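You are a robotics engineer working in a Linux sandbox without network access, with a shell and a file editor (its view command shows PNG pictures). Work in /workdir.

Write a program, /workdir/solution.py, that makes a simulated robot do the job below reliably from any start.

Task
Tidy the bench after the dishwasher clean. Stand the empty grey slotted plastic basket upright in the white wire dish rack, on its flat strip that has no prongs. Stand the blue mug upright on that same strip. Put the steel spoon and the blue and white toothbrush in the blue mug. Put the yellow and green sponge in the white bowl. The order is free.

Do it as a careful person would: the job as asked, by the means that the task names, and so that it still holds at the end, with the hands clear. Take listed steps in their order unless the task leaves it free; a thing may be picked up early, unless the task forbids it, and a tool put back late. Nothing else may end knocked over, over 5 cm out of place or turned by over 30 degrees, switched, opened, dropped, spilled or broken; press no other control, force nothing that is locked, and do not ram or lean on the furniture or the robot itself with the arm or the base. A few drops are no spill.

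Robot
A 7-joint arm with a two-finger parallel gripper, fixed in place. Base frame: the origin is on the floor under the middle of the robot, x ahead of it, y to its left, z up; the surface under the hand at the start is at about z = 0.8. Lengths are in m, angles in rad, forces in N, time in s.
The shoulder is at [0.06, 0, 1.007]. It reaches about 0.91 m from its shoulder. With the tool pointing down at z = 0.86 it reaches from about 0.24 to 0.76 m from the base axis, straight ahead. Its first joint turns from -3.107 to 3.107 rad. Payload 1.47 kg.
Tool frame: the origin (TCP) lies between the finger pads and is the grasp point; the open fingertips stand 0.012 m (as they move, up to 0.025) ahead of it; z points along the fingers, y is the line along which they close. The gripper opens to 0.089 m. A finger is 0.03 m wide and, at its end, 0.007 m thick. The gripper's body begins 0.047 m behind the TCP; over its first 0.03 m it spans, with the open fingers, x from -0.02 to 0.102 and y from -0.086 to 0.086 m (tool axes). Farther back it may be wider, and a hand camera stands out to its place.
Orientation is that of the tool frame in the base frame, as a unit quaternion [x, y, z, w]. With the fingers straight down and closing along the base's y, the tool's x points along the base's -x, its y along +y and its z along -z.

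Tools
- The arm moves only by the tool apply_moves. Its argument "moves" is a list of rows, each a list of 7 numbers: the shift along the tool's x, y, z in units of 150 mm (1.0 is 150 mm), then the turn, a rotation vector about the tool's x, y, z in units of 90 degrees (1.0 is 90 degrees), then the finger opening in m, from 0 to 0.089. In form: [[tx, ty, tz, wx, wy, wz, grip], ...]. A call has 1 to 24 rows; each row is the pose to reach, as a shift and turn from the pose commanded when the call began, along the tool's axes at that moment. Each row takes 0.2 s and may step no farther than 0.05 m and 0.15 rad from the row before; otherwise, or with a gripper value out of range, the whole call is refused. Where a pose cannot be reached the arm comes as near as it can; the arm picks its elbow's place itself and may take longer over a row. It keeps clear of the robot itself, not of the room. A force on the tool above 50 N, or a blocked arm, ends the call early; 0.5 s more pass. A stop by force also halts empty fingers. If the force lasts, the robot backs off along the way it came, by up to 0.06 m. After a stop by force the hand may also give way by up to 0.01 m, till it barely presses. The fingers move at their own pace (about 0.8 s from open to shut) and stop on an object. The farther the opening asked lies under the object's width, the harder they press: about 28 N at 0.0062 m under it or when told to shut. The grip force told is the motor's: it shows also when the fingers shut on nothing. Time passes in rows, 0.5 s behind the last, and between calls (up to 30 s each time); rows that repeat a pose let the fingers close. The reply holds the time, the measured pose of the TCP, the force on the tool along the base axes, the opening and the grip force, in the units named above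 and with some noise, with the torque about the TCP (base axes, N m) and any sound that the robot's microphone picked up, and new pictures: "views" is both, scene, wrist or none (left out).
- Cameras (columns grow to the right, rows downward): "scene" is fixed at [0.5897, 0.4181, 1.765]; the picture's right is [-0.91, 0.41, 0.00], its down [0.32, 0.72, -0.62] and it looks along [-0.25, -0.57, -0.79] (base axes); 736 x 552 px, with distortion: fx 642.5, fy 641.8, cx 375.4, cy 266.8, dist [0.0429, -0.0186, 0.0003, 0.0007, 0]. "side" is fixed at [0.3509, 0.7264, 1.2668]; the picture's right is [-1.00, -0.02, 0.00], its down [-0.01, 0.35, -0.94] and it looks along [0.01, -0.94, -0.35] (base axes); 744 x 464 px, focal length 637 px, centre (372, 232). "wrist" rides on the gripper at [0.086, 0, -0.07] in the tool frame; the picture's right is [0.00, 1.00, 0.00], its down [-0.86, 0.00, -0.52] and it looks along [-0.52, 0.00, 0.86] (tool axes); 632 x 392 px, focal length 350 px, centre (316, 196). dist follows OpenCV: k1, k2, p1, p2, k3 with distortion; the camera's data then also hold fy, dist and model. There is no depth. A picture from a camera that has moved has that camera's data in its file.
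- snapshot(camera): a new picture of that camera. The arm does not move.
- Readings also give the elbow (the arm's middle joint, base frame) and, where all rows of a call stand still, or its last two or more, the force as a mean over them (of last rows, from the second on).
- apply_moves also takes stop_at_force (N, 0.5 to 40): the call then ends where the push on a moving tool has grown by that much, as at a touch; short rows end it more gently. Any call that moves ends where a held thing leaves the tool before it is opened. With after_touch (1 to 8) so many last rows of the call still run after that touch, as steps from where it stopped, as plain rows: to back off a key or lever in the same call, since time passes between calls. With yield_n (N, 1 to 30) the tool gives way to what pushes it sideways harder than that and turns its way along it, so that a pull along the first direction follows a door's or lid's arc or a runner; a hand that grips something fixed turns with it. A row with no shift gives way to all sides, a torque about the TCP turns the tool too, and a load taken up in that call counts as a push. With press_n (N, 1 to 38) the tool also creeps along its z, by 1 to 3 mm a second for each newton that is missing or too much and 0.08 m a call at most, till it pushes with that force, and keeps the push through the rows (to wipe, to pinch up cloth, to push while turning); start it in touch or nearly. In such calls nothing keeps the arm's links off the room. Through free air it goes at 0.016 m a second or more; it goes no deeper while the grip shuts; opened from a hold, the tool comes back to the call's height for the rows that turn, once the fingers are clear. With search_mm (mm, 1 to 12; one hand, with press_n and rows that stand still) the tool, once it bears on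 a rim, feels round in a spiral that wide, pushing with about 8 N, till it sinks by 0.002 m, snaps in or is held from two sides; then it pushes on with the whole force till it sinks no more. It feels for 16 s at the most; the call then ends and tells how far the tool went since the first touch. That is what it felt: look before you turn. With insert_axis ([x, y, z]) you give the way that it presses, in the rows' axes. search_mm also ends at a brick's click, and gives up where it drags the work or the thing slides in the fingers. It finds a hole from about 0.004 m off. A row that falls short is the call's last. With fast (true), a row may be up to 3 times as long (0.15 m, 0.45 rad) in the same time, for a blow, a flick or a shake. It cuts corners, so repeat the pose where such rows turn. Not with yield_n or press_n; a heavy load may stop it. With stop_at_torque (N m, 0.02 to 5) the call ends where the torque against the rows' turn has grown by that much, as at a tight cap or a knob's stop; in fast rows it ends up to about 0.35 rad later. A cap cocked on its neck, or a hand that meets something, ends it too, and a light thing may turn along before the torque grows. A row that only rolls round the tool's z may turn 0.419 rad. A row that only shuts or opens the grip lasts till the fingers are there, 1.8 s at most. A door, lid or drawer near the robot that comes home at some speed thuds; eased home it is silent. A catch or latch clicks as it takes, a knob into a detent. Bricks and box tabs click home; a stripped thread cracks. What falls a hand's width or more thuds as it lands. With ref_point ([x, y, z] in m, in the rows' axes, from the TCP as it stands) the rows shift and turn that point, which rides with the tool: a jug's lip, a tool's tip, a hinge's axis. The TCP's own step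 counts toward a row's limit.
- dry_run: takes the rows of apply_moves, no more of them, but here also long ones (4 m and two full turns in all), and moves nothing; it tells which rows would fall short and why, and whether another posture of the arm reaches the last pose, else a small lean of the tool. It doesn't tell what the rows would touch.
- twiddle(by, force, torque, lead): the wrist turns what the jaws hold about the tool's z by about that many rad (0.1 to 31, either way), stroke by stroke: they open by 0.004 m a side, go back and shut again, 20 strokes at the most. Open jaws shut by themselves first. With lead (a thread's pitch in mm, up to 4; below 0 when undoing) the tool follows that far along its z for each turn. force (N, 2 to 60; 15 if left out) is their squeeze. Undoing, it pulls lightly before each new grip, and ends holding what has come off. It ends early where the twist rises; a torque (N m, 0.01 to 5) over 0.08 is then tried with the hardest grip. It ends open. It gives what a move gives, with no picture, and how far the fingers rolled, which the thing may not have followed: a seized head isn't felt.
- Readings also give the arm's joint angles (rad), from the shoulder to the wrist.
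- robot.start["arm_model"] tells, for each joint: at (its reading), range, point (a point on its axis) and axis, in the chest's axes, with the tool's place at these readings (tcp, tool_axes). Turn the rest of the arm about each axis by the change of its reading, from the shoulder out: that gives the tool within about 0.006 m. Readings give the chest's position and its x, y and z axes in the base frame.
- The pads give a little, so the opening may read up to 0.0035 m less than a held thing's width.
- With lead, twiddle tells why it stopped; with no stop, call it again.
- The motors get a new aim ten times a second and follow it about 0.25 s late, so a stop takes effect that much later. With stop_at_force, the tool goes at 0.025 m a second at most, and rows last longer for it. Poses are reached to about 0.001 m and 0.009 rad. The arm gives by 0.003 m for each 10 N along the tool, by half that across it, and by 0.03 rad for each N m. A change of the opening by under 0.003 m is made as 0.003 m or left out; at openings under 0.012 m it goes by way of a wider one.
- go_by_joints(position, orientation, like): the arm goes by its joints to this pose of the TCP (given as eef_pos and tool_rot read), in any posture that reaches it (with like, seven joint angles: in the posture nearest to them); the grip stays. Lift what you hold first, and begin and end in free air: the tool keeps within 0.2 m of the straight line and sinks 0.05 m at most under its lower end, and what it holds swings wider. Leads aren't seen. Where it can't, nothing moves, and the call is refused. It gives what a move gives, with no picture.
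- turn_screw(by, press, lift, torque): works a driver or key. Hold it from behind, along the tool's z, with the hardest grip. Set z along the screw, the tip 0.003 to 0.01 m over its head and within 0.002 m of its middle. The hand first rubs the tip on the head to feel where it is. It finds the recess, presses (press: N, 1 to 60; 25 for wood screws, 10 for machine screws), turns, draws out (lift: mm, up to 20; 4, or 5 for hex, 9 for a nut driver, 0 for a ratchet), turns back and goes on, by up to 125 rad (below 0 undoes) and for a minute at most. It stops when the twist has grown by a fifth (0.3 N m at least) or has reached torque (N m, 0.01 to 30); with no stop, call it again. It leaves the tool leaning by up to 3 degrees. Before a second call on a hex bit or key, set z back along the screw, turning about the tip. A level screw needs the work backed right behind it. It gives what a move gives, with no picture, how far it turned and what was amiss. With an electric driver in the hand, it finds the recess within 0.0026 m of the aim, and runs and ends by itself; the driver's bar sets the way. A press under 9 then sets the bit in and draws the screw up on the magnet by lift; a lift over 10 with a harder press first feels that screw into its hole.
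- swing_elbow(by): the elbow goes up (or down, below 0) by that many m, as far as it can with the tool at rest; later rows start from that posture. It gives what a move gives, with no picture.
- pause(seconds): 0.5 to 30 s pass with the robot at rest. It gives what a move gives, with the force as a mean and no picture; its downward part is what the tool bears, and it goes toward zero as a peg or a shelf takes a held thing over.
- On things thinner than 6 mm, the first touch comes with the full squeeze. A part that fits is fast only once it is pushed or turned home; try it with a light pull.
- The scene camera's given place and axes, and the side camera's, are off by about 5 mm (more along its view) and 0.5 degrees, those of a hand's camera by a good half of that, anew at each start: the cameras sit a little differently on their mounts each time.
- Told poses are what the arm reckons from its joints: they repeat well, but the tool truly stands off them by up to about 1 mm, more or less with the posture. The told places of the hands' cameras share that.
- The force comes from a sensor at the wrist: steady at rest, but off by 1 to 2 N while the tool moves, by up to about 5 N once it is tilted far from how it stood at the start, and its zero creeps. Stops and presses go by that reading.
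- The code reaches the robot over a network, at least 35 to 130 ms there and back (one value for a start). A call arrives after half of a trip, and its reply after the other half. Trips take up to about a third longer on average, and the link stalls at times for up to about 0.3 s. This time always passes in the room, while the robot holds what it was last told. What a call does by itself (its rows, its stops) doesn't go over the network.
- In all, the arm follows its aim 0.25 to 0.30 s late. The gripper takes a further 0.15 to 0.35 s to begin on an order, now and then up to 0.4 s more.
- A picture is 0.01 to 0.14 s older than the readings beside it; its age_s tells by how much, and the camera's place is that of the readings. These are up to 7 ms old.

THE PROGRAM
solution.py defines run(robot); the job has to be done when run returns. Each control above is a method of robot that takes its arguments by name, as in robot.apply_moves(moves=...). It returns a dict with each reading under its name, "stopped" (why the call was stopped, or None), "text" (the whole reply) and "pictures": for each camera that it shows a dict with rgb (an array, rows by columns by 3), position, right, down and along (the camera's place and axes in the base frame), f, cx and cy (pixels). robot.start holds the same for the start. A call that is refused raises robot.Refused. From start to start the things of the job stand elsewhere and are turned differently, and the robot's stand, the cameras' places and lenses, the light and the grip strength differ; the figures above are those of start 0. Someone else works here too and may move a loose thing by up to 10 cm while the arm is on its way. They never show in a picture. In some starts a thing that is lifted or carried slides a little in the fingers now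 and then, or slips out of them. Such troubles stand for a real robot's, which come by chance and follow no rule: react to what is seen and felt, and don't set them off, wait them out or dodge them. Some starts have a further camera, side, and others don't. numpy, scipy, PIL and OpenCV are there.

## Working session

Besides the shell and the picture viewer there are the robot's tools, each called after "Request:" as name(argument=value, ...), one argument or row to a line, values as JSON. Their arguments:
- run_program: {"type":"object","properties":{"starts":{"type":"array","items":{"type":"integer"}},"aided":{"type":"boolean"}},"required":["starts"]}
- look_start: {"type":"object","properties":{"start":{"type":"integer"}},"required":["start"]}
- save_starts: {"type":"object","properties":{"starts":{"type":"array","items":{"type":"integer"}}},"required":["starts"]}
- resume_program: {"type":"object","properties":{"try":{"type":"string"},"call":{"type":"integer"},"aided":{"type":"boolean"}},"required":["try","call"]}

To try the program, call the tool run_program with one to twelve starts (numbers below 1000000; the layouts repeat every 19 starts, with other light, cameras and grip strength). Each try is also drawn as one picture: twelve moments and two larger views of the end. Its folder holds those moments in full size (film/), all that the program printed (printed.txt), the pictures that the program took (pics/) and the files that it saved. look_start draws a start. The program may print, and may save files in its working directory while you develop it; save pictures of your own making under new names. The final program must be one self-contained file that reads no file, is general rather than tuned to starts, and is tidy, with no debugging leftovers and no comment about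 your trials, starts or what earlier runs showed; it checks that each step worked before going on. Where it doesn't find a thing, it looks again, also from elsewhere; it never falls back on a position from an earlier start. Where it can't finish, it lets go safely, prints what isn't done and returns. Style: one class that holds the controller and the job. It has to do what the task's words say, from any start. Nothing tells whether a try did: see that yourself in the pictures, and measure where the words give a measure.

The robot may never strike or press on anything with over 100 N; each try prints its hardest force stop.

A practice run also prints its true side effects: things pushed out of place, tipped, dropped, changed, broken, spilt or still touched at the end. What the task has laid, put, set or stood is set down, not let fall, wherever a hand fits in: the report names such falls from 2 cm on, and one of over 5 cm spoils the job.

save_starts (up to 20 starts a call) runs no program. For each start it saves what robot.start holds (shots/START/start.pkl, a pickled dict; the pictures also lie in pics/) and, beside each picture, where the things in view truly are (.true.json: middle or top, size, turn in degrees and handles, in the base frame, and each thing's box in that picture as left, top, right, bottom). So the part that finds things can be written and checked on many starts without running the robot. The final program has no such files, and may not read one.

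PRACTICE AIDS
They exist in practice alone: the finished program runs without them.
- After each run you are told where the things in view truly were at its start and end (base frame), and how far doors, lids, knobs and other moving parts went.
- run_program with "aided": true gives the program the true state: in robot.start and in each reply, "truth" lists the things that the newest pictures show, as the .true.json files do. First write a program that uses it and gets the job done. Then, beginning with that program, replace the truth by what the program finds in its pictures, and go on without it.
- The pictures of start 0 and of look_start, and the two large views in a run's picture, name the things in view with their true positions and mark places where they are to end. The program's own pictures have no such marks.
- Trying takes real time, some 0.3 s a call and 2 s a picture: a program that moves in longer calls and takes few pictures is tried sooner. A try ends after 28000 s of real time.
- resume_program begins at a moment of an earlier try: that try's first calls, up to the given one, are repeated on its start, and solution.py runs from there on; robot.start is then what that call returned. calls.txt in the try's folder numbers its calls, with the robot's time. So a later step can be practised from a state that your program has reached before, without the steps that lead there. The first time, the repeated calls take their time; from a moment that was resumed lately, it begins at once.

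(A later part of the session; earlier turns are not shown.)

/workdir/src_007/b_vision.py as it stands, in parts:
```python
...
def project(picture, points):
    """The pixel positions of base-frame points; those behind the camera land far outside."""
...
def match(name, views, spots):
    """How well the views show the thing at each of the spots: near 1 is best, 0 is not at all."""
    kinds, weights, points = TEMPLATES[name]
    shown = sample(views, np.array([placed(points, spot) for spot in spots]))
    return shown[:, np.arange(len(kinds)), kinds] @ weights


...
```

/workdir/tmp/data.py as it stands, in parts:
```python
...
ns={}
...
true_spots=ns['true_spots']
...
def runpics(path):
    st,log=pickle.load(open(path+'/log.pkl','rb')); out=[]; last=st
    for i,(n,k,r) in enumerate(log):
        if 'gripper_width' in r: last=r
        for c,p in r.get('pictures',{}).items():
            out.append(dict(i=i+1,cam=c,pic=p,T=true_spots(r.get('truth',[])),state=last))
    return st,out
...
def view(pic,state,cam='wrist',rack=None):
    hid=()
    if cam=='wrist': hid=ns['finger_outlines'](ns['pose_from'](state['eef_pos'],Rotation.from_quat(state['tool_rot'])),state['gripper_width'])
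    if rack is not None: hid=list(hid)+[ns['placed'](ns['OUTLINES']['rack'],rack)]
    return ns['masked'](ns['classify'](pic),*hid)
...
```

Request:
run_program(
  starts=[13,16,19,20,21,22,23,24,25,26,27,28],
  aided=true,
)

```text
start 13: the program ran to its end; ended at 536 s after 324 calls; force stops 0; side effects: none; picture: runs/008_start13/film.png
truly, at the start (base frame, m): cutlery basket middle [0.587, 0.373, 0.891], turned -50.0 degrees; drainer top [0.761, 0.026, 0.824], turned -45.0 degrees; used mug middle [0.404, 0.409, 0.847], turned 4.0 degrees; spoon middle [0.52, 0.215, 0.809], turned 41.0 degrees; toothbrush middle [0.336, 0.296, 0.808], turned -47.0 degrees; sponge middle [0.541, 0.533, 0.816]; used cereal bowl middle [0.728, 0.502, 0.834], turned -45.0 degrees
truly, at the end (base frame, m): cutlery basket middle [0.79, -0.003, 0.915], turned -135.0 degrees; used mug middle [0.676, 0.118, 0.871], turned -32.0 degrees; spoon middle [0.681, 0.108, 0.907], turned 126.0 degrees; toothbrush middle [0.676, 0.125, 0.918], turned -44.0 degrees; sponge middle [0.727, 0.503, 0.841]; used cereal bowl middle [0.728, 0.502, 0.834], turned -45.0 degrees
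truly, parts that move: kitchen scale tare button slides from 0 (shut) to 2 (open) mm: -0 at the start, -0 to -0 on the way, -0 at the end; spray bottle trigger turns from 0 (shut) to 20 (open) degrees: -0 at the start, -0 to -0 on the way, -0 at the end; left bench drawer slides from 0 (shut) to 420 (open) mm: 0 at the start, 0 to 0 on the way, 0 at the end; right bench drawer slides from 0 (shut) to 420 (open) mm: 0 at the start, 0 to 0 on the way, 0 at the end

start 16: the program ran to its end; ended at 373 s after 222 calls; force stops 0; side effects: none; picture: runs/008_start16/film.png
truly, at the start (base frame, m): cutlery basket middle [0.529, -0.202, 0.891], turned -95.0 degrees; drainer top [0.407, -0.57, 0.824], turned -90.0 degrees; used mug middle [0.368, -0.001, 0.847], turned -108.0 degrees; spoon middle [0.369, -0.266, 0.809], turned -4.0 degrees; toothbrush middle [0.259, -0.094, 0.808], turned -108.0 degrees; sponge middle [0.741, 0.001, 0.816]; used cereal bowl middle [0.72, -0.21, 0.834], turned -90.0 degrees
truly, at the end (base frame, m): cutlery basket middle [0.407, -0.612, 0.915], turned 180.0 degrees; drainer top [0.407, -0.57, 0.824], turned -90.0 degrees; used mug middle [0.422, -0.432, 0.871], turned -62.0 degrees; spoon middle [0.395, -0.435, 0.907], turned 53.0 degrees; toothbrush middle [0.425, -0.437, 0.915], turned -95.0 degrees; sponge middle [0.714, -0.208, 0.842]; used cereal bowl middle [0.72, -0.21, 0.834], turned -90.0 degrees; measuring cup middle [0.574, 0.157, 0.828], turned -125.0 degrees; lid middle [0.87, -0.1, 1.027], turned -90.0 degrees
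truly, parts that move: kitchen scale tare button slides from 0 (shut) to 2 (open) mm: -0 at the start, -0 to -0 on the way, -0 at the end; spray bottle trigger turns from 0 (shut) to 20 (open) degrees: -0 at the start, -0 to -0 on the way, -0 at the end; left bench drawer slides from 0 (shut) to 420 (open) mm: 0 at the start, 0 to 0 on the way, 0 at the end; right bench drawer slides from 0 (shut) to 420 (open) mm: 0 at the start, 0 to 0 on the way, 0 at the end

start 19: the program ran to its end; ended at 284 s after 161 calls; force stops 0; side effects: none; picture: runs/008_start19/film.png
truly, at the start (base frame, m): cutlery basket middle [0.529, -0.202, 0.891], turned -95.0 degrees; drainer top [0.407, -0.57, 0.824], turned -90.0 degrees; used mug middle [0.349, 0.114, 0.847], turned -55.0 degrees; spoon middle [0.369, -0.266, 0.809], turned -4.0 degrees; toothbrush middle [0.309, -0.174, 0.808], turned -27.0 degrees; sponge middle [0.558, -0.043, 0.816]; used cereal bowl middle [0.718, -0.065, 0.834], turned 175.0 degrees
truly, at the end (base frame, m): cutlery basket middle [0.406, -0.612, 0.915], turned -180.0 degrees; drainer top [0.407, -0.57, 0.824], turned -90.0 degrees; used mug middle [0.42, -0.429, 0.871], turned -67.0 degrees; spoon middle [0.392, -0.431, 0.908], turned 50.0 degrees; toothbrush middle [0.41, -0.421, 0.921], turned -103.0 degrees; sponge middle [0.713, -0.062, 0.841]; used cereal bowl middle [0.718, -0.065, 0.834], turned 175.0 degrees; measuring cup middle [0.574, 0.157, 0.828], turned -125.0 degrees; lid middle [0.87, -0.1, 1.027], turned -90.0 degrees; mug middle [0.83, -0.15, 1.427], turned -140.0 degrees
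truly, parts that move: kitchen scale tare button slides from 0 (shut) to 2 (open) mm: -0 at the start, -0 to -0 on the way, -0 at the end; spray bottle trigger turns from 0 (shut) to 20 (open) degrees: -0 at the start, -0 to -0 on the way, -0 at the end; left bench drawer slides from 0 (shut) to 420 (open) mm: 0 at the start, 0 to 0 on the way, 0 at the end

start 20: the program ran to its end; ended at 433 s after 227 calls; force stops 0; side effects: none; picture: runs/008_start20/film.png
truly, at the start (base frame, m): cutlery basket middle [0.587, 0.302, 0.891], turned -50.0 degrees; drainer top [0.761, -0.044, 0.824], turned -45.0 degrees; used mug middle [0.22, 0.321, 0.847], turned -85.0 degrees; spoon middle [0.52, 0.144, 0.809], turned 41.0 degrees; toothbrush middle [0.386, 0.184, 0.808], turned -44.0 degrees; sponge middle [0.534, 0.523, 0.816]; used cereal bowl middle [0.726, 0.466, 0.834], turned -45.0 degrees
truly, at the end (base frame, m): cutlery basket middle [0.773, -0.054, 0.915], turned -137.0 degrees; used mug middle [0.664, 0.067, 0.871], turned -33.0 degrees; spoon middle [0.666, 0.055, 0.907], turned 125.0 degrees; toothbrush middle [0.656, 0.068, 0.918], turned -51.0 degrees; sponge middle [0.722, 0.465, 0.841]; used cereal bowl middle [0.726, 0.466, 0.834], turned -45.0 degrees
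truly, parts that move: spray bottle trigger turns from 0 (shut) to 20 (open) degrees: -0 at the start, -0 to -0 on the way, -0 at the end; left bench drawer slides from 0 (shut) to 420 (open) mm: 0 at the start, 0 to 0 on the way, 0 at the end; right bench drawer slides from 0 (shut) to 420 (open) mm: 0 at the start, 0 to 0 on the way, 0 at the end; kitchen scale tare button slides from 0 (shut) to 2 (open) mm: -0 at the start, -0 to -0 on the way, -0 at the end

start 21: the program ran to its end; ended at 281 s after 157 calls; force stops 0; side effects: none; picture: runs/008_start21/film.png
truly, at the start (base frame, m): cutlery basket middle [0.623, 0.337, 0.891], turned -50.0 degrees; drainer top [0.797, -0.009, 0.824], turned -45.0 degrees; used mug middle [0.281, 0.442, 0.847], turned -5.0 degrees; spoon middle [0.555, 0.179, 0.809], turned 41.0 degrees; toothbrush middle [0.451, 0.204, 0.808], turned 71.0 degrees; sponge middle [0.578, 0.451, 0.816]; used cereal bowl middle [0.763, 0.467, 0.834], turned -45.0 degrees
truly, at the end (base frame, m): cutlery basket middle [0.825, -0.037, 0.915], turned -135.0 degrees; used mug middle [0.702, 0.094, 0.871], turned -34.0 degrees; spoon middle [0.693, 0.078, 0.907], turned 109.0 degrees; toothbrush middle [0.71, 0.1, 0.915], turned -42.0 degrees; sponge middle [0.769, 0.468, 0.841]; used cereal bowl middle [0.763, 0.467, 0.834], turned -45.0 degrees
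truly, parts that move: spray bottle trigger turns from 0 (shut) to 20 (open) degrees: -0 at the start, -0 to -0 on the way, -0 at the end; left bench drawer slides from 0 (shut) to 420 (open) mm: 0 at the start, 0 to 0 on the way, 0 at the end; right bench drawer slides from 0 (shut) to 420 (open) mm: 0 at the start, 0 to 0 on the way, 0 at the end; kitchen scale tare button slides from 0 (shut) to 2 (open) mm: -0 at the start, -0 to -0 on the way, -0 at the end

start 22: the program ran to its end; ended at 284 s after 165 calls; force stops 0; side effects: none; picture: runs/008_start22/film.png
truly, at the start (base frame, m): cutlery basket middle [0.552, 0.337, 0.891], turned -50.0 degrees; drainer top [0.726, -0.009, 0.824], turned -45.0 degrees; used mug middle [0.201, 0.445, 0.847], turned -97.0 degrees; spoon middle [0.484, 0.179, 0.809], turned 41.0 degrees; toothbrush middle [0.376, 0.39, 0.808], turned 67.0 degrees; sponge middle [0.551, 0.556, 0.816]; used cereal bowl middle [0.693, 0.467, 0.834], turned -45.0 degrees; measuring cup middle [0.33, 0.623, 0.828], turned -80.0 degrees
truly, at the end (base frame, m): cutlery basket middle [0.758, -0.039, 0.915], turned -135.0 degrees; drainer top [0.726, -0.009, 0.824], turned -45.0 degrees; used mug middle [0.645, 0.083, 0.871], turned -23.0 degrees; spoon middle [0.647, 0.071, 0.907], turned 135.0 degrees; toothbrush middle [0.638, 0.084, 0.918], turned -43.0 degrees; sponge middle [0.69, 0.467, 0.841]; used cereal bowl middle [0.693, 0.467, 0.834], turned -45.0 degrees
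truly, parts that move: kitchen scale tare button slides from 0 (shut) to 2 (open) mm: -0 at the start, -0 to -0 on the way, -0 at the end; spray bottle trigger turns from 0 (shut) to 20 (open) degrees: -0 at the start, -0 to -0 on the way, -0 at the end; left bench drawer slides from 0 (shut) to 420 (open) mm: 0 at the start, 0 to 0 on the way, 0 at the end; right bench drawer slides from 0 (shut) to 420 (open) mm: 0 at the start, 0 to 0 on the way, 0 at the end

start 23: the program ran to its end; ended at 281 s after 157 calls; force stops 0; side effects: none; picture: runs/008_start23/film.png
truly, at the start (base frame, m): cutlery basket middle [0.529, -0.302, 0.891], turned -95.0 degrees; drainer top [0.407, -0.67, 0.824], turned -90.0 degrees; used mug middle [0.323, -0.04, 0.847], turned -75.0 degrees; spoon middle [0.369, -0.366, 0.809], turned -4.0 degrees; toothbrush middle [0.287, -0.189, 0.808], turned 11.0 degrees; sponge middle [0.586, -0.184, 0.816]; used cereal bowl middle [0.74, -0.229, 0.834], turned -83.0 degrees
truly, at the end (base frame, m): cutlery basket middle [0.406, -0.711, 0.915], turned 180.0 degrees; drainer top [0.407, -0.67, 0.824], turned -90.0 degrees; used mug middle [0.416, -0.543, 0.871], turned -62.0 degrees; spoon middle [0.391, -0.548, 0.908], turned 64.0 degrees; toothbrush middle [0.407, -0.536, 0.92], turned -94.0 degrees; sponge middle [0.739, -0.228, 0.841]; used cereal bowl middle [0.74, -0.229, 0.834], turned -83.0 degrees; measuring cup middle [0.574, 0.057, 0.828], turned -125.0 degrees; baking soda lid middle [0.8, 0.08, 0.895], turned -90.0 degrees
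truly, parts that move: spray bottle trigger turns from 0 (shut) to 20 (open) degrees: -0 at the start, -0 to -0 on the way, -0 at the end; kitchen scale tare button slides from 0 (shut) to 2 (open) mm: -0 at the start, -0 to -0 on the way, -0 at the end

start 24: the program ran to its end; ended at 317 s after 178 calls; force stops 0; side effects: none; picture: runs/008_start24/film.png
truly, at the start (base frame, m): cutlery basket middle [0.529, -0.252, 0.891], turned -95.0 degrees; drainer top [0.407, -0.62, 0.824], turned -90.0 degrees; used mug middle [0.385, 0.092, 0.847], turned -156.0 degrees; spoon middle [0.369, -0.316, 0.809], turned -4.0 degrees; toothbrush middle [0.324, -0.225, 0.808], turned 19.0 degrees; sponge middle [0.533, -0.118, 0.816]; used cereal bowl middle [0.72, -0.26, 0.834], turned -90.0 degrees
truly, at the end (base frame, m): cutlery basket middle [0.406, -0.692, 0.915], turned 180.0 degrees; drainer top [0.407, -0.62, 0.824], turned -90.0 degrees; used mug middle [0.411, -0.525, 0.871], turned -73.0 degrees; spoon middle [0.393, -0.532, 0.907], turned 69.0 degrees; toothbrush middle [0.424, -0.524, 0.915], turned -75.0 degrees; sponge middle [0.718, -0.259, 0.841]; used cereal bowl middle [0.72, -0.26, 0.834], turned -90.0 degrees; measuring cup middle [0.574, 0.107, 0.828], turned -125.0 degrees
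truly, parts that move: kitchen scale tare button slides from 0 (shut) to 2 (open) mm: -0 at the start, -0 to -0 on the way, -0 at the end; spray bottle trigger turns from 0 (shut) to 20 (open) degrees: -0 at the start, -0 to -0 on the way, -0 at the end; left bench drawer slides from 0 (shut) to 420 (open) mm: 0 at the start, 0 to 0 on the way, 0 at the end; right bench drawer slides from 0 (shut) to 420 (open) mm: 0 at the start, 0 to 0 on the way, 0 at the end

start 25: the program ran to its end; ended at 352 s after 189 calls; force stops 0; side effects: none; picture: runs/008_start25/film.png
truly, at the start (base frame, m): cutlery basket middle [0.588, 0.302, 0.891], turned -50.0 degrees; drainer top [0.761, -0.044, 0.824], turned -45.0 degrees; used mug middle [0.334, 0.317, 0.847], turned -77.0 degrees; spoon middle [0.52, 0.144, 0.809], turned 41.0 degrees; toothbrush middle [0.42, 0.128, 0.808], turned 61.0 degrees; sponge middle [0.499, 0.339, 0.816]; used cereal bowl middle [0.756, 0.423, 0.834], turned -133.0 degrees
truly, at the end (base frame, m): cutlery basket middle [0.77, -0.05, 0.915], turned -136.0 degrees; drainer top [0.757, -0.041, 0.824], turned -46.0 degrees; used mug middle [0.662, 0.069, 0.871], turned -30.0 degrees; spoon middle [0.666, 0.059, 0.907], turned 133.0 degrees; toothbrush middle [0.658, 0.073, 0.919], turned -44.0 degrees; sponge middle [0.757, 0.426, 0.841]; used cereal bowl middle [0.756, 0.423, 0.834], turned -133.0 degrees
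truly, parts that move: kitchen scale tare button slides from 0 (shut) to 2 (open) mm: -0 at the start, -0 to -0 on the way, -0 at the end; spray bottle trigger turns from 0 (shut) to 20 (open) degrees: -0 at the start, -0 to -0 on the way, -0 at the end

start 26: the program ran to its end; ended at 288 s after 156 calls; force stops 0; side effects: none; picture: runs/008_start26/film.png
truly, at the start (base frame, m): cutlery basket middle [0.552, 0.267, 0.891], turned -50.0 degrees; drainer top [0.726, -0.08, 0.824], turned -45.0 degrees; used mug middle [0.156, 0.396, 0.847], turned -11.0 degrees; spoon middle [0.484, 0.109, 0.809], turned 41.0 degrees; toothbrush middle [0.358, 0.151, 0.808], turned -139.0 degrees; sponge middle [0.551, 0.478, 0.816]; used cereal bowl middle [0.693, 0.396, 0.834], turned -45.0 degrees; dish rack middle [0.785, -0.021, 0.863], turned -45.0 degrees
truly, at the end (base frame, m): cutlery basket middle [0.755, -0.113, 0.915], turned -135.0 degrees; drainer top [0.726, -0.08, 0.824], turned -45.0 degrees; used mug middle [0.644, 0.012, 0.871], turned -21.0 degrees; spoon middle [0.641, -0.005, 0.907], turned 124.0 degrees; toothbrush middle [0.635, 0.01, 0.919], turned -54.0 degrees; sponge middle [0.687, 0.393, 0.842]; used cereal bowl middle [0.693, 0.396, 0.834], turned -45.0 degrees
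truly, parts that move: kitchen scale tare button slides from 0 (shut) to 2 (open) mm: -0 at the start, -0 to -0 on the way, -0 at the end; spray bottle trigger turns from 0 (shut) to 20 (open) degrees: -0 at the start, -0 to -0 on the way, -0 at the end; left bench drawer slides from 0 (shut) to 420 (open) mm: 0 at the start, 0 to 0 on the way, 0 at the end; right bench drawer slides from 0 (shut) to 420 (open) mm: 0 at the start, 0 to 0 on the way, 0 at the end

start 27: the program ran to its end; ended at 342 s after 201 calls; force stops 0; side effects: none; picture: runs/008_start27/film.png
truly, at the start (base frame, m): cutlery basket middle [0.529, -0.202, 0.891], turned -95.0 degrees; drainer top [0.407, -0.57, 0.824], turned -90.0 degrees; used mug middle [0.461, -0.054, 0.847], turned -162.0 degrees; spoon middle [0.369, -0.266, 0.809], turned -4.0 degrees; toothbrush middle [0.303, -0.094, 0.808], turned 87.0 degrees; sponge middle [0.607, -0.067, 0.816]; used cereal bowl middle [0.741, -0.22, 0.834], turned 178.0 degrees; left bench drawer middle [0.44, -0.068, 0.674], slid to 0.0 (shut 0.0, open 0.42)
truly, at the end (base frame, m): cutlery basket middle [0.406, -0.639, 0.915], turned -180.0 degrees; drainer top [0.407, -0.57, 0.824], turned -90.0 degrees; used mug middle [0.412, -0.458, 0.871], turned -84.0 degrees; spoon middle [0.395, -0.462, 0.907], turned 59.0 degrees; toothbrush middle [0.41, -0.451, 0.919], turned -105.0 degrees; sponge middle [0.741, -0.218, 0.841]; used cereal bowl middle [0.741, -0.22, 0.834], turned 178.0 degrees; measuring cup middle [0.574, 0.157, 0.828], turned -125.0 degrees; lid middle [0.87, -0.1, 1.027], turned -90.0 degrees; mug middle [0.83, -0.15, 1.427], turned -140.0 degrees
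truly, parts that move: left bench drawer slides from 0 (shut) to 420 (open) mm: 0 at the start, 0 to 0 on the way, 0 at the end; spray bottle trigger turns from 0 (shut) to 20 (open) degrees: -0 at the start, -0 to -0 on the way, -0 at the end; kitchen scale tare button slides from 0 (shut) to 2 (open) mm: -0 at the start, -0 to -0 on the way, -0 at the end

start 28: the program ran to its end; ended at 259 s after 153 calls; force stops 0; side effects: none; picture: runs/008_start28/film.png
truly, at the start (base frame, m): cutlery basket middle [0.552, 0.337, 0.891], turned -50.0 degrees; drainer top [0.726, -0.009, 0.824], turned -45.0 degrees; used mug middle [0.307, 0.248, 0.847], turned 67.0 degrees; spoon middle [0.484, 0.179, 0.809], turned 41.0 degrees; toothbrush middle [0.396, 0.087, 0.808], turned -41.0 degrees; sponge middle [0.439, 0.487, 0.816]; used cereal bowl middle [0.665, 0.508, 0.834], turned 137.0 degrees
truly, at the end (base frame, m): cutlery basket middle [0.754, -0.037, 0.915], turned -135.0 degrees; drainer top [0.726, -0.009, 0.824], turned -45.0 degrees; used mug middle [0.633, 0.103, 0.871], turned -11.0 degrees; spoon middle [0.629, 0.083, 0.907], turned 116.0 degrees; toothbrush middle [0.64, 0.107, 0.915], turned -37.0 degrees; sponge middle [0.662, 0.507, 0.841]; used cereal bowl middle [0.665, 0.508, 0.834], turned 137.0 degrees
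truly, parts that move: kitchen scale tare button slides from 0 (shut) to 2 (open) mm: -0 at the start, -0 to -0 on the way, -0 at the end; spray bottle trigger turns from 0 (shut) to 20 (open) degrees: -0 at the start, -0 to -0 on the way, -0 at the end; left bench drawer slides from 0 (shut) to 420 (open) mm: 0 at the start, 0 to 0 on the way, 0 at the end; right bench drawer slides from 0 (shut) to 420 (open) mm: 0 at the start, 0 to 0 on the way, 0 at the end
```

```bash
cd /workdir && cat > tmp/report.py <<'E'
import sys,glob,pickle,re
sys.path.insert(0,'/workdir/tmp')
from data import *
np.set_printoptions(precision=2,suppress=True,linewidth=200)
for path in sorted(glob.glob(sys.argv[1]),key=lambda p:(p[:9],int(p.split('start')[1]))):
    st,log=pickle.load(open(path+'/log.pkl','rb'))
    L={}
    for n,k,r in log:
        for t in r.get('truth',[]): L[ns['NAMES'].get(t['name'],t['name'])]=t
    T=true_spots(L.values()); rack=T.get('rack',true_spots(st['truth']).get('rack'))
    s=''
    if rack is not None:
        for n in('basket','mug'):
            r=ns['relative'](T[n],rack); s+=f" {n[0]}({r[0]*1000:.0f},{(r[1]+.083)*1000:.0f},t{L[n]['tilt']})"
    for n in('spoon','toothbrush'):
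        if n in L: s+=f" {n[0]}({ns['apart'](np.array(L[n]['centre']),T['mug'])*1000:.0f},z{L[n]['centre'][2]:.3f})"
    s+=f" sp({ns['apart'](T['sponge'],T['bowl'])*1000:.0f})"
    f=max(np.linalg.norm(r['wrist_force']) for n,k,r in log if 'wrist_force' in r)
    print(path[5:],f"t={log[-1][2]['time']:.0f}",s,f'F{f:.0f}')
    for l in open(path+'/debug.txt'):
        if 'TROUBLE' in l: m=re.match(r'(\[.*?\]) TROUBLE (.*?) \|.*(\[.*\])',l); print('     ',m[1],m[2][:70],np.array([float(x) for x in m[3][1:-1].split()]))
        elif l.startswith('Not done'): print('     ',l.strip())
E
python3 tmp/report.py 'runs/008_*'; python3 tmp/inhand.py 'runs/008_*' | cut -c1-200 | grep -v "^runs.*[0-9]$" 
```

```text
008_start13 t=536  b(41,0,t0) m(-144,1,t0) s(29,z0.907) t(16,z0.918) sp(1) F3
      [119 t=225] the toothbrush slipped from the fingers [ 0.37  0.28  0.9  -0.59  0.52  0.01]
      Not done: the mug on the rack's strip (the mug is nowhere to be seen).
      Not done: the spoon in the mug (the mug is nowhere to be seen).
      Not done: the toothbrush in the mug (the mug is nowhere to be seen).
008_start16 t=373  b(42,-0,t0) m(-155,6,t0) s(27,z0.907) t(25,z0.915) sp(6) F4
      [105 t=185] the spoon slipped from the fingers [ 0.47 -0.11  0.95 -1.68  0.9  -0.  ]
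      [131 t=227] the spoon slipped from the fingers [ 0.52 -0.15  1.17 -1.19  1.4   0.  ]
runs/008_start13 
   mug [37] +11s [-0.  0.  4.] w7 
   spoon [94] +18s [-0. -3. -1.] w3 
   toothbrush SLIP [119] +2s z=0.90 None
runs/008_start16 
   basket [27] +5s [-3.  0.  6.] w10 
   spoon SLIP [105] +3s z=0.95 None 
   spoon SLIP [131] +7s z=1.17 thud 
   spoon [158] +12s [ 1. -5. -3.] w3
runs/008_start19 
   basket [16] +5s [-3.  0.  4.] w10 
   spoon [97] +6s [-1. -4. -0.] w3
runs/008_start20 
   mug [53] +24s [-1. -1. 15.] w7 
   mug [74] +24s [-1. -1.  4.] w8 
   mug [90] +6s [-0.  0. 11.] w7 [92] +12s [0. 0. 7.] w7 
   mug [111] +8s [-1. -0.  4.] w7
runs/008_start21 
   spoon [94] +6s [ 0. -4. -0.] w3
runs/008_start23 
   sponge [60] +4s [0. 0. 4.] w44 [63] +10s [ 1. -0. -4.] w44
runs/008_start24 
   toothbrush [151] +21s [ 1.  1. -4.] w10
runs/008_start27 
   basket [16] +5s [-3. -0.  6.] w10 
   spoon [95] +10s [ 0. -2. -2.] w3 
   toothbrush SLIP [124] +2s z=0.86 None
runs/008_start28 
   spoon [90] +6s [-1. -4. -1.] w3Traceback (most recent call last):
  File "/workdir/tmp/report.py", line 14, in <module>
    r=ns['relative'](T[n],rack); s+=f" {n[0]}({r[0]*1000:.0f},{(r[1]+.083)*1000:.0f},t{L[n]['tilt']})"
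                     ~^^^
KeyError: 'mug'
```

```bash
cd /workdir && sed -i "s/for t in r.get('truth',\[\]): L\[ns\['NAMES'\].get(t\['name'\],t\['name'\])\]=t/for t in r.get('truth',[]): L[ns['NAMES'].get(t['name'],'_'+t['name'])]=t/" tmp/report.py && python3 tmp/report.py 'runs/008_*' | tail -n +9; grep -n "match mug" runs/008_start13/debug.txt | cut -c1-120 | sed -n 4,24p; sed -n 14,40p runs/008_start20/debug.txt | cut -c1-150
```

```text
008_start19 t=284  b(42,-1,t0) m(-158,6,t0) s(28,z0.908) t(10,z0.921) sp(6) F4
008_start20 t=433  b(18,1,t0) m(-163,6,t0) s(29,z0.907) t(12,z0.918) sp(4) F4
      [50 t=98] the mug met something above the rack's floor [ 0.68  0.09  0.97  1.92 -0.01 -0.03]
      [71 t=146] the mug met something above the rack's floor [ 0.68  0.09  0.97  1.92 -0.01 -0.04]
      [92 t=196] the mug met something above the rack's floor [ 0.68  0.09  0.97  1.92 -0.02 -0.05]
008_start21 t=281  b(40,-0,t0) m(-159,2,t0) s(27,z0.907) t(24,z0.915) sp(6) F7
008_start22 t=284  b(44,1,t0) m(-140,1,t0) s(28,z0.907) t(12,z0.918) sp(3) F4
008_start23 t=281  b(41,-1,t0) m(-144,0,t0) s(27,z0.908) t(10,z0.920) sp(1) F5
008_start24 t=317  b(72,-1,t0) m(-113,-2,t0) s(28,z0.907) t(25,z0.915) sp(2) F3
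008_start25 t=352  b(16,3,t0) m(-163,3,t0) s(28,z0.907) t(14,z0.919) sp(3) F4
      [37 t=79] the mug met something above the rack's floor [ 0.68  0.09  0.97  1.92 -0.01 -0.05]
      [57 t=125] the mug met something above the rack's floor [ 0.68  0.09  0.95  1.92 -0.01 -0.01]
008_start26 t=288  b(44,-3,t0) m(-140,-1,t0) s(28,z0.907) t(12,z0.919) sp(7) F5
008_start27 t=342  b(69,-1,t0) m(-131,3,t0) s(27,z0.907) t(12,z0.919) sp(2) F4
      [124 t=223] the toothbrush slipped from the fingers [ 0.38 -0.06  0.86  0.61 -0.    0.01]
      [143 t=253] the fingers missed the toothbrush [ 0.35 -0.07  0.83  0.93  0.   -0.  ]
008_start28 t=259  b(40,0,t0) m(-161,3,t0) s(28,z0.907) t(26,z0.915) sp(3) F4
21:[32 t=67] match mug 0.13 0.58 [0.389 0.411 0.8   0.042] err 5mm -2deg z=0.93
28:[45 t=99] match mug 0.13 0.73 [0.661 0.13  0.824 5.763] err 3mm 2deg z=1.10
42:[74 t=144] match mug 0.13 0.78 [0.663 0.123 0.824 5.77 ] err 4mm 3deg z=1.10
51:[91 t=177] match mug 0.13 0.14 [0.759 0.079 0.824 5.429] err 110mm -17deg z=1.17
56:[102 t=198] match mug 0.13 0.75 [0.662 0.123 0.824 5.741] err 5mm 1deg z=1.10
57:[105 t=200] match mug 0.13 0.74 [0.662 0.125 0.824 5.685] err 3mm -2deg z=1.10
66:[126 t=237] match mug 0.13 0.74 [0.663 0.126 0.824 5.685] err 3mm -2deg z=1.10
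74:[142 t=269] match mug 0.13 0.37 [0.784 0.025 0.824 2.376] err 161mm 168deg z=1.16
78:[152 t=286] match mug 0.13 0.58 [0.605 0.121 0.824 0.172] err 56mm 42deg z=1.10
79:[153 t=286] match mug 0.7 0.60 [0.712 0.696 0.8   0.283] err 570mm 48deg z=1.10
80:[154 t=286] match mug 0.7 0.44 [0.841 0.55  0.8   2.023] err 460mm 148deg z=1.10
81:[158 t=292] match mug 0.3 0.45 [0.64  0.027 0.8   1.776] err 103mm 134deg z=1.16
82:[161 t=296] match mug 0.3 0.59 [0.613 0.125 0.824 0.042] err 47mm 34deg z=1.16
83:[164 t=298] match mug 0.13 0.76 [0.662 0.127 0.824 5.699] err 2mm -1deg z=1.10
84:[167 t=301] match mug 0.13 0.58 [0.605 0.121 0.824 0.167] err 56mm 42deg z=1.10
85:[171 t=307] match mug 0.3 0.24 [ 0.551 -0.219  0.8    1.865] err 363mm 139deg z=1.16
86:[176 t=317] match mug 0.3 0.36 [0.601 0.184 0.8   5.153] err 81mm -33deg z=1.16
87:[180 t=324] match mug 0.3 0.24 [0.338 0.087 0.8   2.862] err 324mm -164deg z=1.16
88:[184 t=330] match mug 0.3 0.15 [0.315 0.176 0.8   4.617] err 348mm -63deg z=1.16
89:[188 t=335] match mug 0.3 0.25 [-0.065 -0.077  0.8    4.991] err 754mm -42deg z=1.16
90:[192 t=342] match mug 0.3 0.16 [0.214 0.296 0.8   3.027] err 477mm -155deg z=1.16
[22 t=33] match basket 0.13 0.89 [0.554 0.385 0.8   0.718] err 3mm 0deg z=1.09
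[23 t=37] feel None False [-0.001 -0.001 -0.001] [-0.4, -0.2, -1.0] 0.0599
[24 t=37] match basket 0.13 0.76 [0.55  0.382 0.8   0.714] err 7mm -0deg z=1.02
[25 t=40] feel None False [0. 0. 0.] [-0.3, 0.1, -0.6] 0.0599
[26 t=42] grip basket 0.0095 28.1
[29 t=53] feel basket False [-0.    -0.    -0.001] [0.0, -0.8, -1.3] 0.0095
[30 t=54] feel basket True [ 0.    -0.     0.016] [-0.3, -0.8, 0.2] 0.0095
[30 t=54] release basket [ 0.77  -0.052  1.    -0.784  0.432  0.004]
[36 t=64] match basket 0.13 0.79 [ 0.773 -0.048  0.824  2.362] err 5mm 0deg z=1.10
[40 t=73] match mug 0.13 0.77 [0.22  0.342 0.8   4.768] err 3mm -2deg z=1.10
[43 t=77] match mug 0.13 0.59 [0.222 0.336 0.8   4.664] err 5mm -8deg z=1.00
[44 t=80] feel None False [ 0.001 -0.001  0.   ] [0.1, 0.2, 0.1] 0.04
[45 t=80] match mug 0.13 0.49 [0.223 0.338 0.8   4.497] err 5mm -17deg z=0.93
[46 t=84] feel None False [0.    0.001 0.   ] [0.2, 0.0, 0.0] 0.04
[47 t=86] grip mug 0.0076 28.1
[50 t=98] feel mug True [ 0.001 -0.004  0.015] [0.2, 0.0, -3.4] 0.0076
[50 t=98] TROUBLE the mug met something above the rack's floor | stopped in row 19: the force on the tool changed by as much as was asked; the command
[55 t=112] feel mug True [0.001 0.001 0.018] [0.0, 0.2, -2.8] 0.0072
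[55 t=112] release mug [ 0.246  0.318  0.892  0.841 -0.     0.   ]
[61 t=121] match mug 0.13 0.79 [0.224 0.342 0.8   4.622] err 4mm -3deg z=1.10
[64 t=125] match mug 0.13 0.60 [0.225 0.34  0.8   4.532] err 6mm -8deg z=1.00
[65 t=129] feel None False [-0. -0.  0.] [0.1, 0.4, 0.1] 0.04
[66 t=129] match mug 0.13 0.52 [0.226 0.34  0.8   4.366] err 5mm -18deg z=0.93
[67 t=132] feel None False [ 0.    -0.    -0.001] [0.1, 0.2, 0.2] 0.04
[68 t=134] grip mug 0.0079 28.0
[71 t=146] feel mug True [ 0.002 -0.003  0.015] [0.5, -0.2, -2.8] 0.0079
[71 t=146] TROUBLE the mug met something above the rack's floor | stopped in row 19: the force on the tool changed by as much as was asked; the comman
```

```bash
cd /workdir && python3 - <<'E'
import pickle,cv2,numpy as np
ims=[]
for run,ids in (('008_start13',(126,142,152,164,167)),('008_start20',(36,51,72,93)),('008_start25',(38,58))):
  st,log=pickle.load(open(f'runs/{run}/log.pkl','rb'))
  for i in ids:
    n,k,r=log[i-1]
    for c,p in r.get('pictures',{}).items():
        im=p['rgb'][:,:,::-1]
        if c=='scene':
            import sys; sys.path.insert(0,'.'); from solution import project
            x,y=project(p,np.array([.68,.09,.9])).astype(int); im=im[max(y-80,0):y+81,max(x-130,0):x+130]
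        im=cv2.resize(im,(520,322),interpolation=cv2.INTER_AREA); cv2.putText(im,run[-2:]+':'+str(i),(3,16),0,.55,(0,0,255),2); ims.append(im)
while len(ims)%3: ims.append(ims[0]*0)
cv2.imwrite('tmp/a.jpg',np.vstack([np.hstack(ims[i:i+3]) for i in range(0,len(ims),3)]),[1,88])
E
cat tmp/trace.py | head -20; python3 tmp/trace.py runs/008_start20 mug 46 51
```

```text
import sys; sys.path.insert(0,'tmp')
from data import *
np.set_printoptions(precision=3,suppress=True,linewidth=200)
st,log=pickle.load(open(sys.argv[1]+'/log.pkl','rb')); name=sys.argv[2]; a,b=int(sys.argv[3]),int(sys.argv[4])
last=st
for i,(n,k,r) in enumerate(log):
    if 'eef_pos' in r: last=r
    if not a<=i+1<=b: continue
    t=[t for t in r.get('truth',[]) if ns['NAMES'].get(t['name'])==name]
    R=Rotation.from_quat(last['tool_rot']); p=ns['pose_from'](last['eef_pos'],R)
    s=''
    if t: t=t[0]; s=f"{np.array(t['centre'])} yaw {t.get('yaw')} tilt {t.get('tilt')} in tool {R.inv().apply(np.array(t['centre'])-last['eef_pos'])}"
    print(i+1,n[:5],len(k.get('moves',[])),f"t={last['time']:.1f}",p[:5],f"w={last['gripper_width']:.4f} f={last['grip_force']:.0f}",s,(r.get('stopped') or '')[:45],r.get('sound',''))
46 apply 11 t=83.7 [0.249 0.314 0.877 0.848 0.005] w=0.0400 f=0 [0.22  0.321 0.847] yaw -85.0 tilt 0 in tool [-0.014 -0.027  0.03 ]  
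47 apply 3 t=85.5 [0.249 0.314 0.878 0.847 0.003] w=0.0076 f=28 [0.223 0.32  0.848] yaw -88.0 tilt 0 in tool [-0.013 -0.023  0.03 ]  
48 apply 24 t=91.0 [ 0.531  0.239  1.049  1.528 -0.039] w=0.0076 f=27 [0.513 0.225 1.013] yaw -52.0 tilt 12 in tool [-0.014 -0.024  0.033]  
49 apply 9 t=93.5 [ 0.674  0.089  1.047  1.907 -0.049] w=0.0076 f=28 [0.665 0.07  1.01 ] yaw -31.0 tilt 17 in tool [-0.014 -0.024  0.033]  
50 apply 20 t=97.9 [ 0.675  0.086  0.966  1.92  -0.013] w=0.0076 f=28 [0.659 0.065 0.933] yaw -30.0 tilt 4 in tool [-0.014 -0.023  0.032] stopped in row 19: the force on the tool chan 
51 snaps 0 t=97.9 [ 0.675  0.086  0.966  1.92  -0.013] w=0.0076 f=28 [0.659 0.065 0.933] yaw -30.0 tilt 4 in tool [-0.014 -0.023  0.032]  
```

View /workdir/tmp/a.jpg

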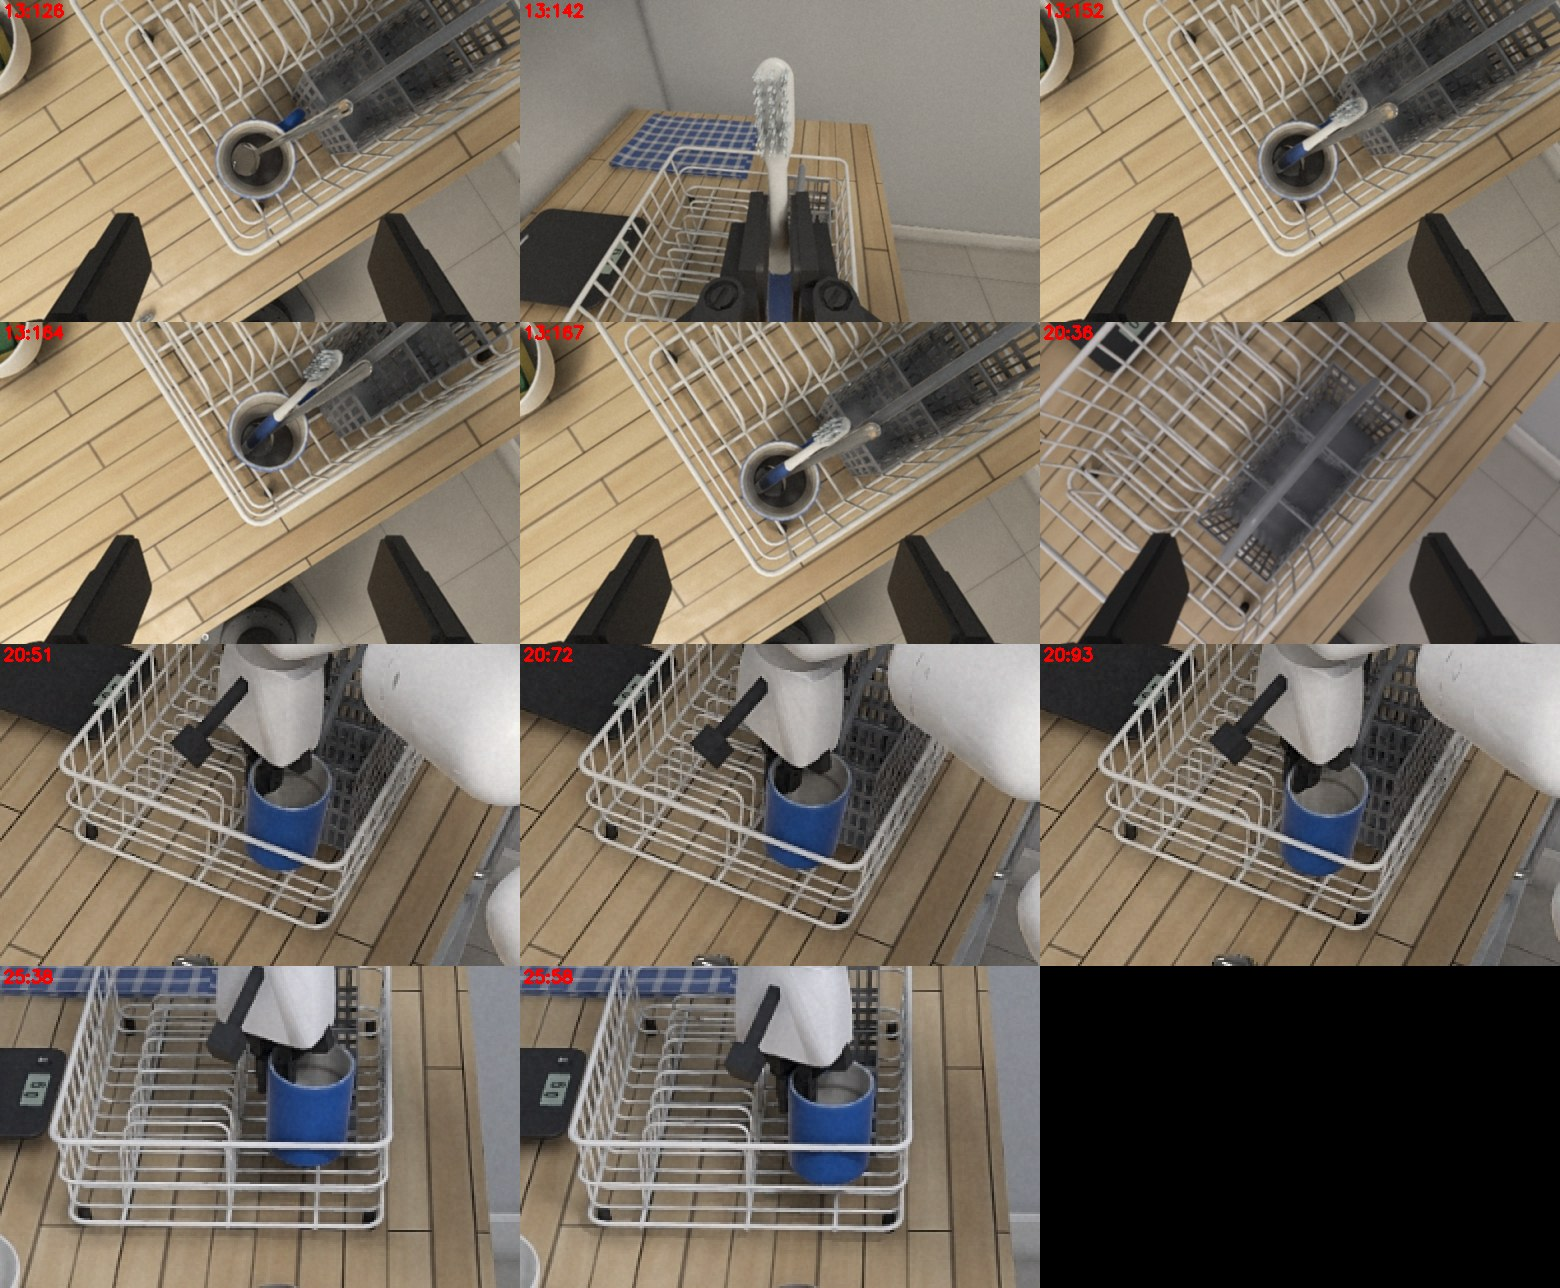

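```bash
cd /workdir && grep -H "match rack" runs/00[678]_*/debug.txt | sed -E 's/runs\///; s/\/debug.txt//' | awk '{k=$1; sub(/:.*/,"",k); e=""; for(i=1;i<=NF;i++) if($i=="err") e=$(i+1)" "$(i+2); a[k]=a[k]"  | "$5" "$6" "e} END{for(k in a) print k,a[k]}' | sort
```

```text
006_start0   | 0.7 0.92 12mm -0deg  | 0.13 1.01 3mm 0deg
006_start10   | 0.7 0.62 8mm -0deg  | 0.13 1.01 6mm 0deg
006_start11   | 0.7 1.21 4mm 1deg  | 0.13 1.25 2mm -0deg
006_start13   | 0.7 0.85 9mm 1deg  | 0.13 1.02 1mm 0deg
006_start15   | 0.7 1.25 14mm -0deg  | 0.13 0.71 2mm 0deg
006_start6   | 0.7 0.78 16mm 1deg  | 0.13 1.21 2mm -0deg
006_start7   | 0.7 0.78 3mm 0deg  | 0.13 1.13 4mm -0deg
006_start8   | 0.7 0.66 12mm 0deg  | 0.13 1.16 3mm 0deg
007_start1   | 0.7 0.72 6mm -0deg  | 0.13 0.98 2mm -0deg
007_start10   | 0.7 0.62 8mm -0deg  | 0.13 1.03 6mm 0deg
007_start13   | 0.7 0.85 9mm 1deg  | 0.13 1.00 1mm 0deg
007_start15   | 0.7 1.25 14mm -0deg  | 0.13 0.72 2mm 0deg
007_start16   | 0.7 0.77 7mm -0deg  | 0.13 1.10 3mm -0deg
007_start17   | 0.7 1.05 7mm -0deg  | 0.13 1.13 4mm -0deg
007_start18   | 0.7 1.30 8mm 0deg  | 0.13 1.07 4mm 0deg
007_start8   | 0.7 0.66 12mm 0deg  | 0.13 1.16 3mm 0deg
008_start13   | 0.7 0.85 9mm 1deg  | 0.13 1.02 1mm 0deg
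008_start16   | 0.7 0.77 7mm -0deg  | 0.13 1.10 3mm -0deg
008_start19   | 0.7 0.85 6mm 1deg  | 0.13 1.07 2mm 0deg
008_start20   | 0.7 0.88 15mm -0deg  | 0.13 0.69 29mm -0deg
008_start21   | 0.7 1.14 8mm 0deg  | 0.13 1.27 1mm 0deg
008_start22   | 0.7 0.99 7mm -0deg  | 0.13 1.17 2mm 0deg
008_start23   | 0.7 0.96 13mm 0deg  | 0.13 0.99 2mm -0deg
008_start24   | 0.7 0.90 12mm 0deg  | 0.13 0.55 31mm -1deg  | 0.7 0.87 12mm -0deg  | 0.13 0.53 30mm -0deg  | 0.7 0.28 13mm -0deg  | 0.3 0.25 145mm 0deg  | 0.3 0.11 901mm 0deg  | 0.3 0.55 31mm 0deg  | 0.13 0.55 31mm 0deg
008_start25   | 0.7 0.67 11mm 0deg  | 0.13 0.65 30mm 0deg
008_start26   | 0.7 0.54 16mm -0deg  | 0.7 0.57 16mm -0deg  | 0.13 0.91 4mm -0deg
008_start27   | 0.7 1.10 15mm 0deg  | 0.13 0.58 29mm 0deg
008_start28   | 0.7 0.82 6mm -0deg  | 0.13 1.16 2mm -0deg
```

```bash
cd /workdir && cat > tmp/t_rack.py <<'E'
import sys,time; sys.path.insert(0,'/workdir/tmp')
from data import *
np.set_printoptions(precision=3,suppress=True,linewidth=200)
for path in sorted(glob.glob(sys.argv[1])):
    st,pics=runpics(path); p=[p for p in pics if p['cam']=='wrist'][0]
    T=true_spots(st['truth']).get('rack',p['T'].get('rack')); v=view(p['pic'],p['state'])
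    g=[float(x) for x in [l for l in open(path+'/debug.txt') if 'match rack' in l][0].split('[')[2].split(']')[0].split()]
    t0=time.time(); f=ns['search']('rack',[v],np.array(g),.13); t1=time.time()-t0
    print(path[5:],f"true {ns['refine']('rack',[v],T)[0]:.2f}",' '.join(f"{s:.2f}({ns['relative'](q,T)[0]*1000:.0f},{ns['relative'](q,T)[1]*1000:.0f},{np.degrees(ns['wrap'](q[3]-T[3])):.1f})" for s,q in f),f'{t1:.1f}s')
E
python3 tmp/t_rack.py 'runs/008_*'; python3 tmp/t_rack.py 'runs/007_start15'
```

```text
008_start13 true 1.02 1.02(-0,1,0.2) 0.81(-31,1,-0.1) 0.74(-60,0,0.1) 0.69(-0,-18,0.4) 0.43(-110,0,179.9) 0.40(-51,0,180.0) 0.9s
008_start16 true 1.10 1.10(3,1,-0.4) 0.84(32,0,-0.2) 0.77(3,-25,-0.2) 0.73(-56,0,0.2) 0.56(-77,0,179.9) 0.45(-77,-27,-179.9) 0.9s
008_start19 true 1.07 1.07(0,-2,0.2) 0.83(29,-2,0.2) 0.72(0,-27,0.2) 0.57(-79,-2,-179.7) 0.46(-79,-27,-179.9) 0.28(-53,-22,-89.9) 0.9s
008_start20 true 0.66 0.69(-29,1,-0.1) 0.66(2,1,-0.0) 0.62(61,0,-0.2) 0.54(2,-24,0.8) 0.45(151,0,-0.4) 0.29(-18,-52,-179.7) 0.9s
008_start21 true 1.27 1.27(-1,-0,0.3) 0.89(-29,0,0.3) 0.72(-1,-52,0.1) 0.59(-2,-1,-179.9) 0.56(-79,-1,180.0) 0.51(-109,-1,-180.0) 0.9s
008_start22 true 1.17 1.17(2,1,0.3) 0.86(30,3,0.3) 0.60(1,0,-179.7) 0.57(-78,0,-179.6) 0.32(-52,-49,-89.7) 0.32(-52,-48,90.4) 0.9s
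008_start23 true 0.99 0.99(-2,-1,-0.1) 0.84(28,-1,-0.3) 0.67(-2,-19,-0.0) 0.67(88,-1,-0.3) 0.53(-23,-0,179.6) 0.41(-52,-0,179.6) 1.0s
008_start24 true 0.52 0.55(-31,0,-0.7) 0.52(1,1,0.0) 0.51(1,-26,0.4) 0.48(-59,1,0.0) 0.35(-19,-27,-179.7) 0.28(25,98,179.9) 1.0s
008_start25 true 0.56 0.65(-30,1,0.1) 0.56(2,1,0.7) 0.50(1,-21,1.3) 0.30(-19,-2,-179.9) 0.30(-168,-2,-179.6) 0.27(33,49,-89.2) 1.0s
008_start26 true 0.90 0.91(2,-3,-0.4) 0.76(-28,-2,-0.4) 0.76(31,-3,-0.5) 0.65(91,-3,-0.3) 0.52(-78,-2,179.5) 0.49(-78,34,179.8) 0.9s
008_start27 true 0.53 0.58(29,-2,0.0) 0.53(-0,-2,0.2) 0.43(-51,36,-179.9) 0.42(118,-2,-0.2) 0.41(-0,-23,0.4) 0.36(-21,36,-179.6) 0.9s
008_start28 true 1.16 1.16(-2,-0,-0.4) 0.87(-33,0,-0.2) 0.81(-2,-26,0.1) 0.59(-4,-2,179.8) 0.56(-82,-1,179.9) 0.46(-141,-1,179.9) 1.0s
007_start15 true 0.72 0.72(-1,-1,0.1) 0.69(-32,-1,0.1) 0.50(-1,34,0.8) 0.42(117,-1,0.1) 0.40(-81,31,-179.4) 0.39(-81,-7,-179.6) 1.0s
```

```bash
cd /workdir && python3 - <<'E'
import sys; sys.path.insert(0,'tmp')
from data import *
ims=[]
for r in ('008_start20','008_start24','008_start27','008_start23'):
    st,pics=runpics('runs/'+r); p=[p for p in pics if p['cam']=='wrist'][0]
    T=true_spots(st['truth']).get('rack',p['T'].get('rack')); v=view(p['pic'],p['state'])
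    s=ns['refine']('rack',[v],T)[1]
    a=p['pic']['rgb'][:,:,::-1].copy(); b=cv2.cvtColor((v['maps'][...,ns['PALE']]*255).astype(np.uint8),cv2.COLOR_GRAY2BGR)
    k,w,P=ns['TEMPLATES']['rack']
    for (x,y),ww in zip(ns['project'](v,ns['placed'](P,s)),w):
        if ww>0: cv2.circle(b,(int(round(x)),int(round(y))),1,(0,0,255),-1)
    ims.append(np.hstack([a,b]))
cv2.imwrite('tmp/a.jpg',np.vstack(ims),[1,88])
E
```

```text
(no output)
```

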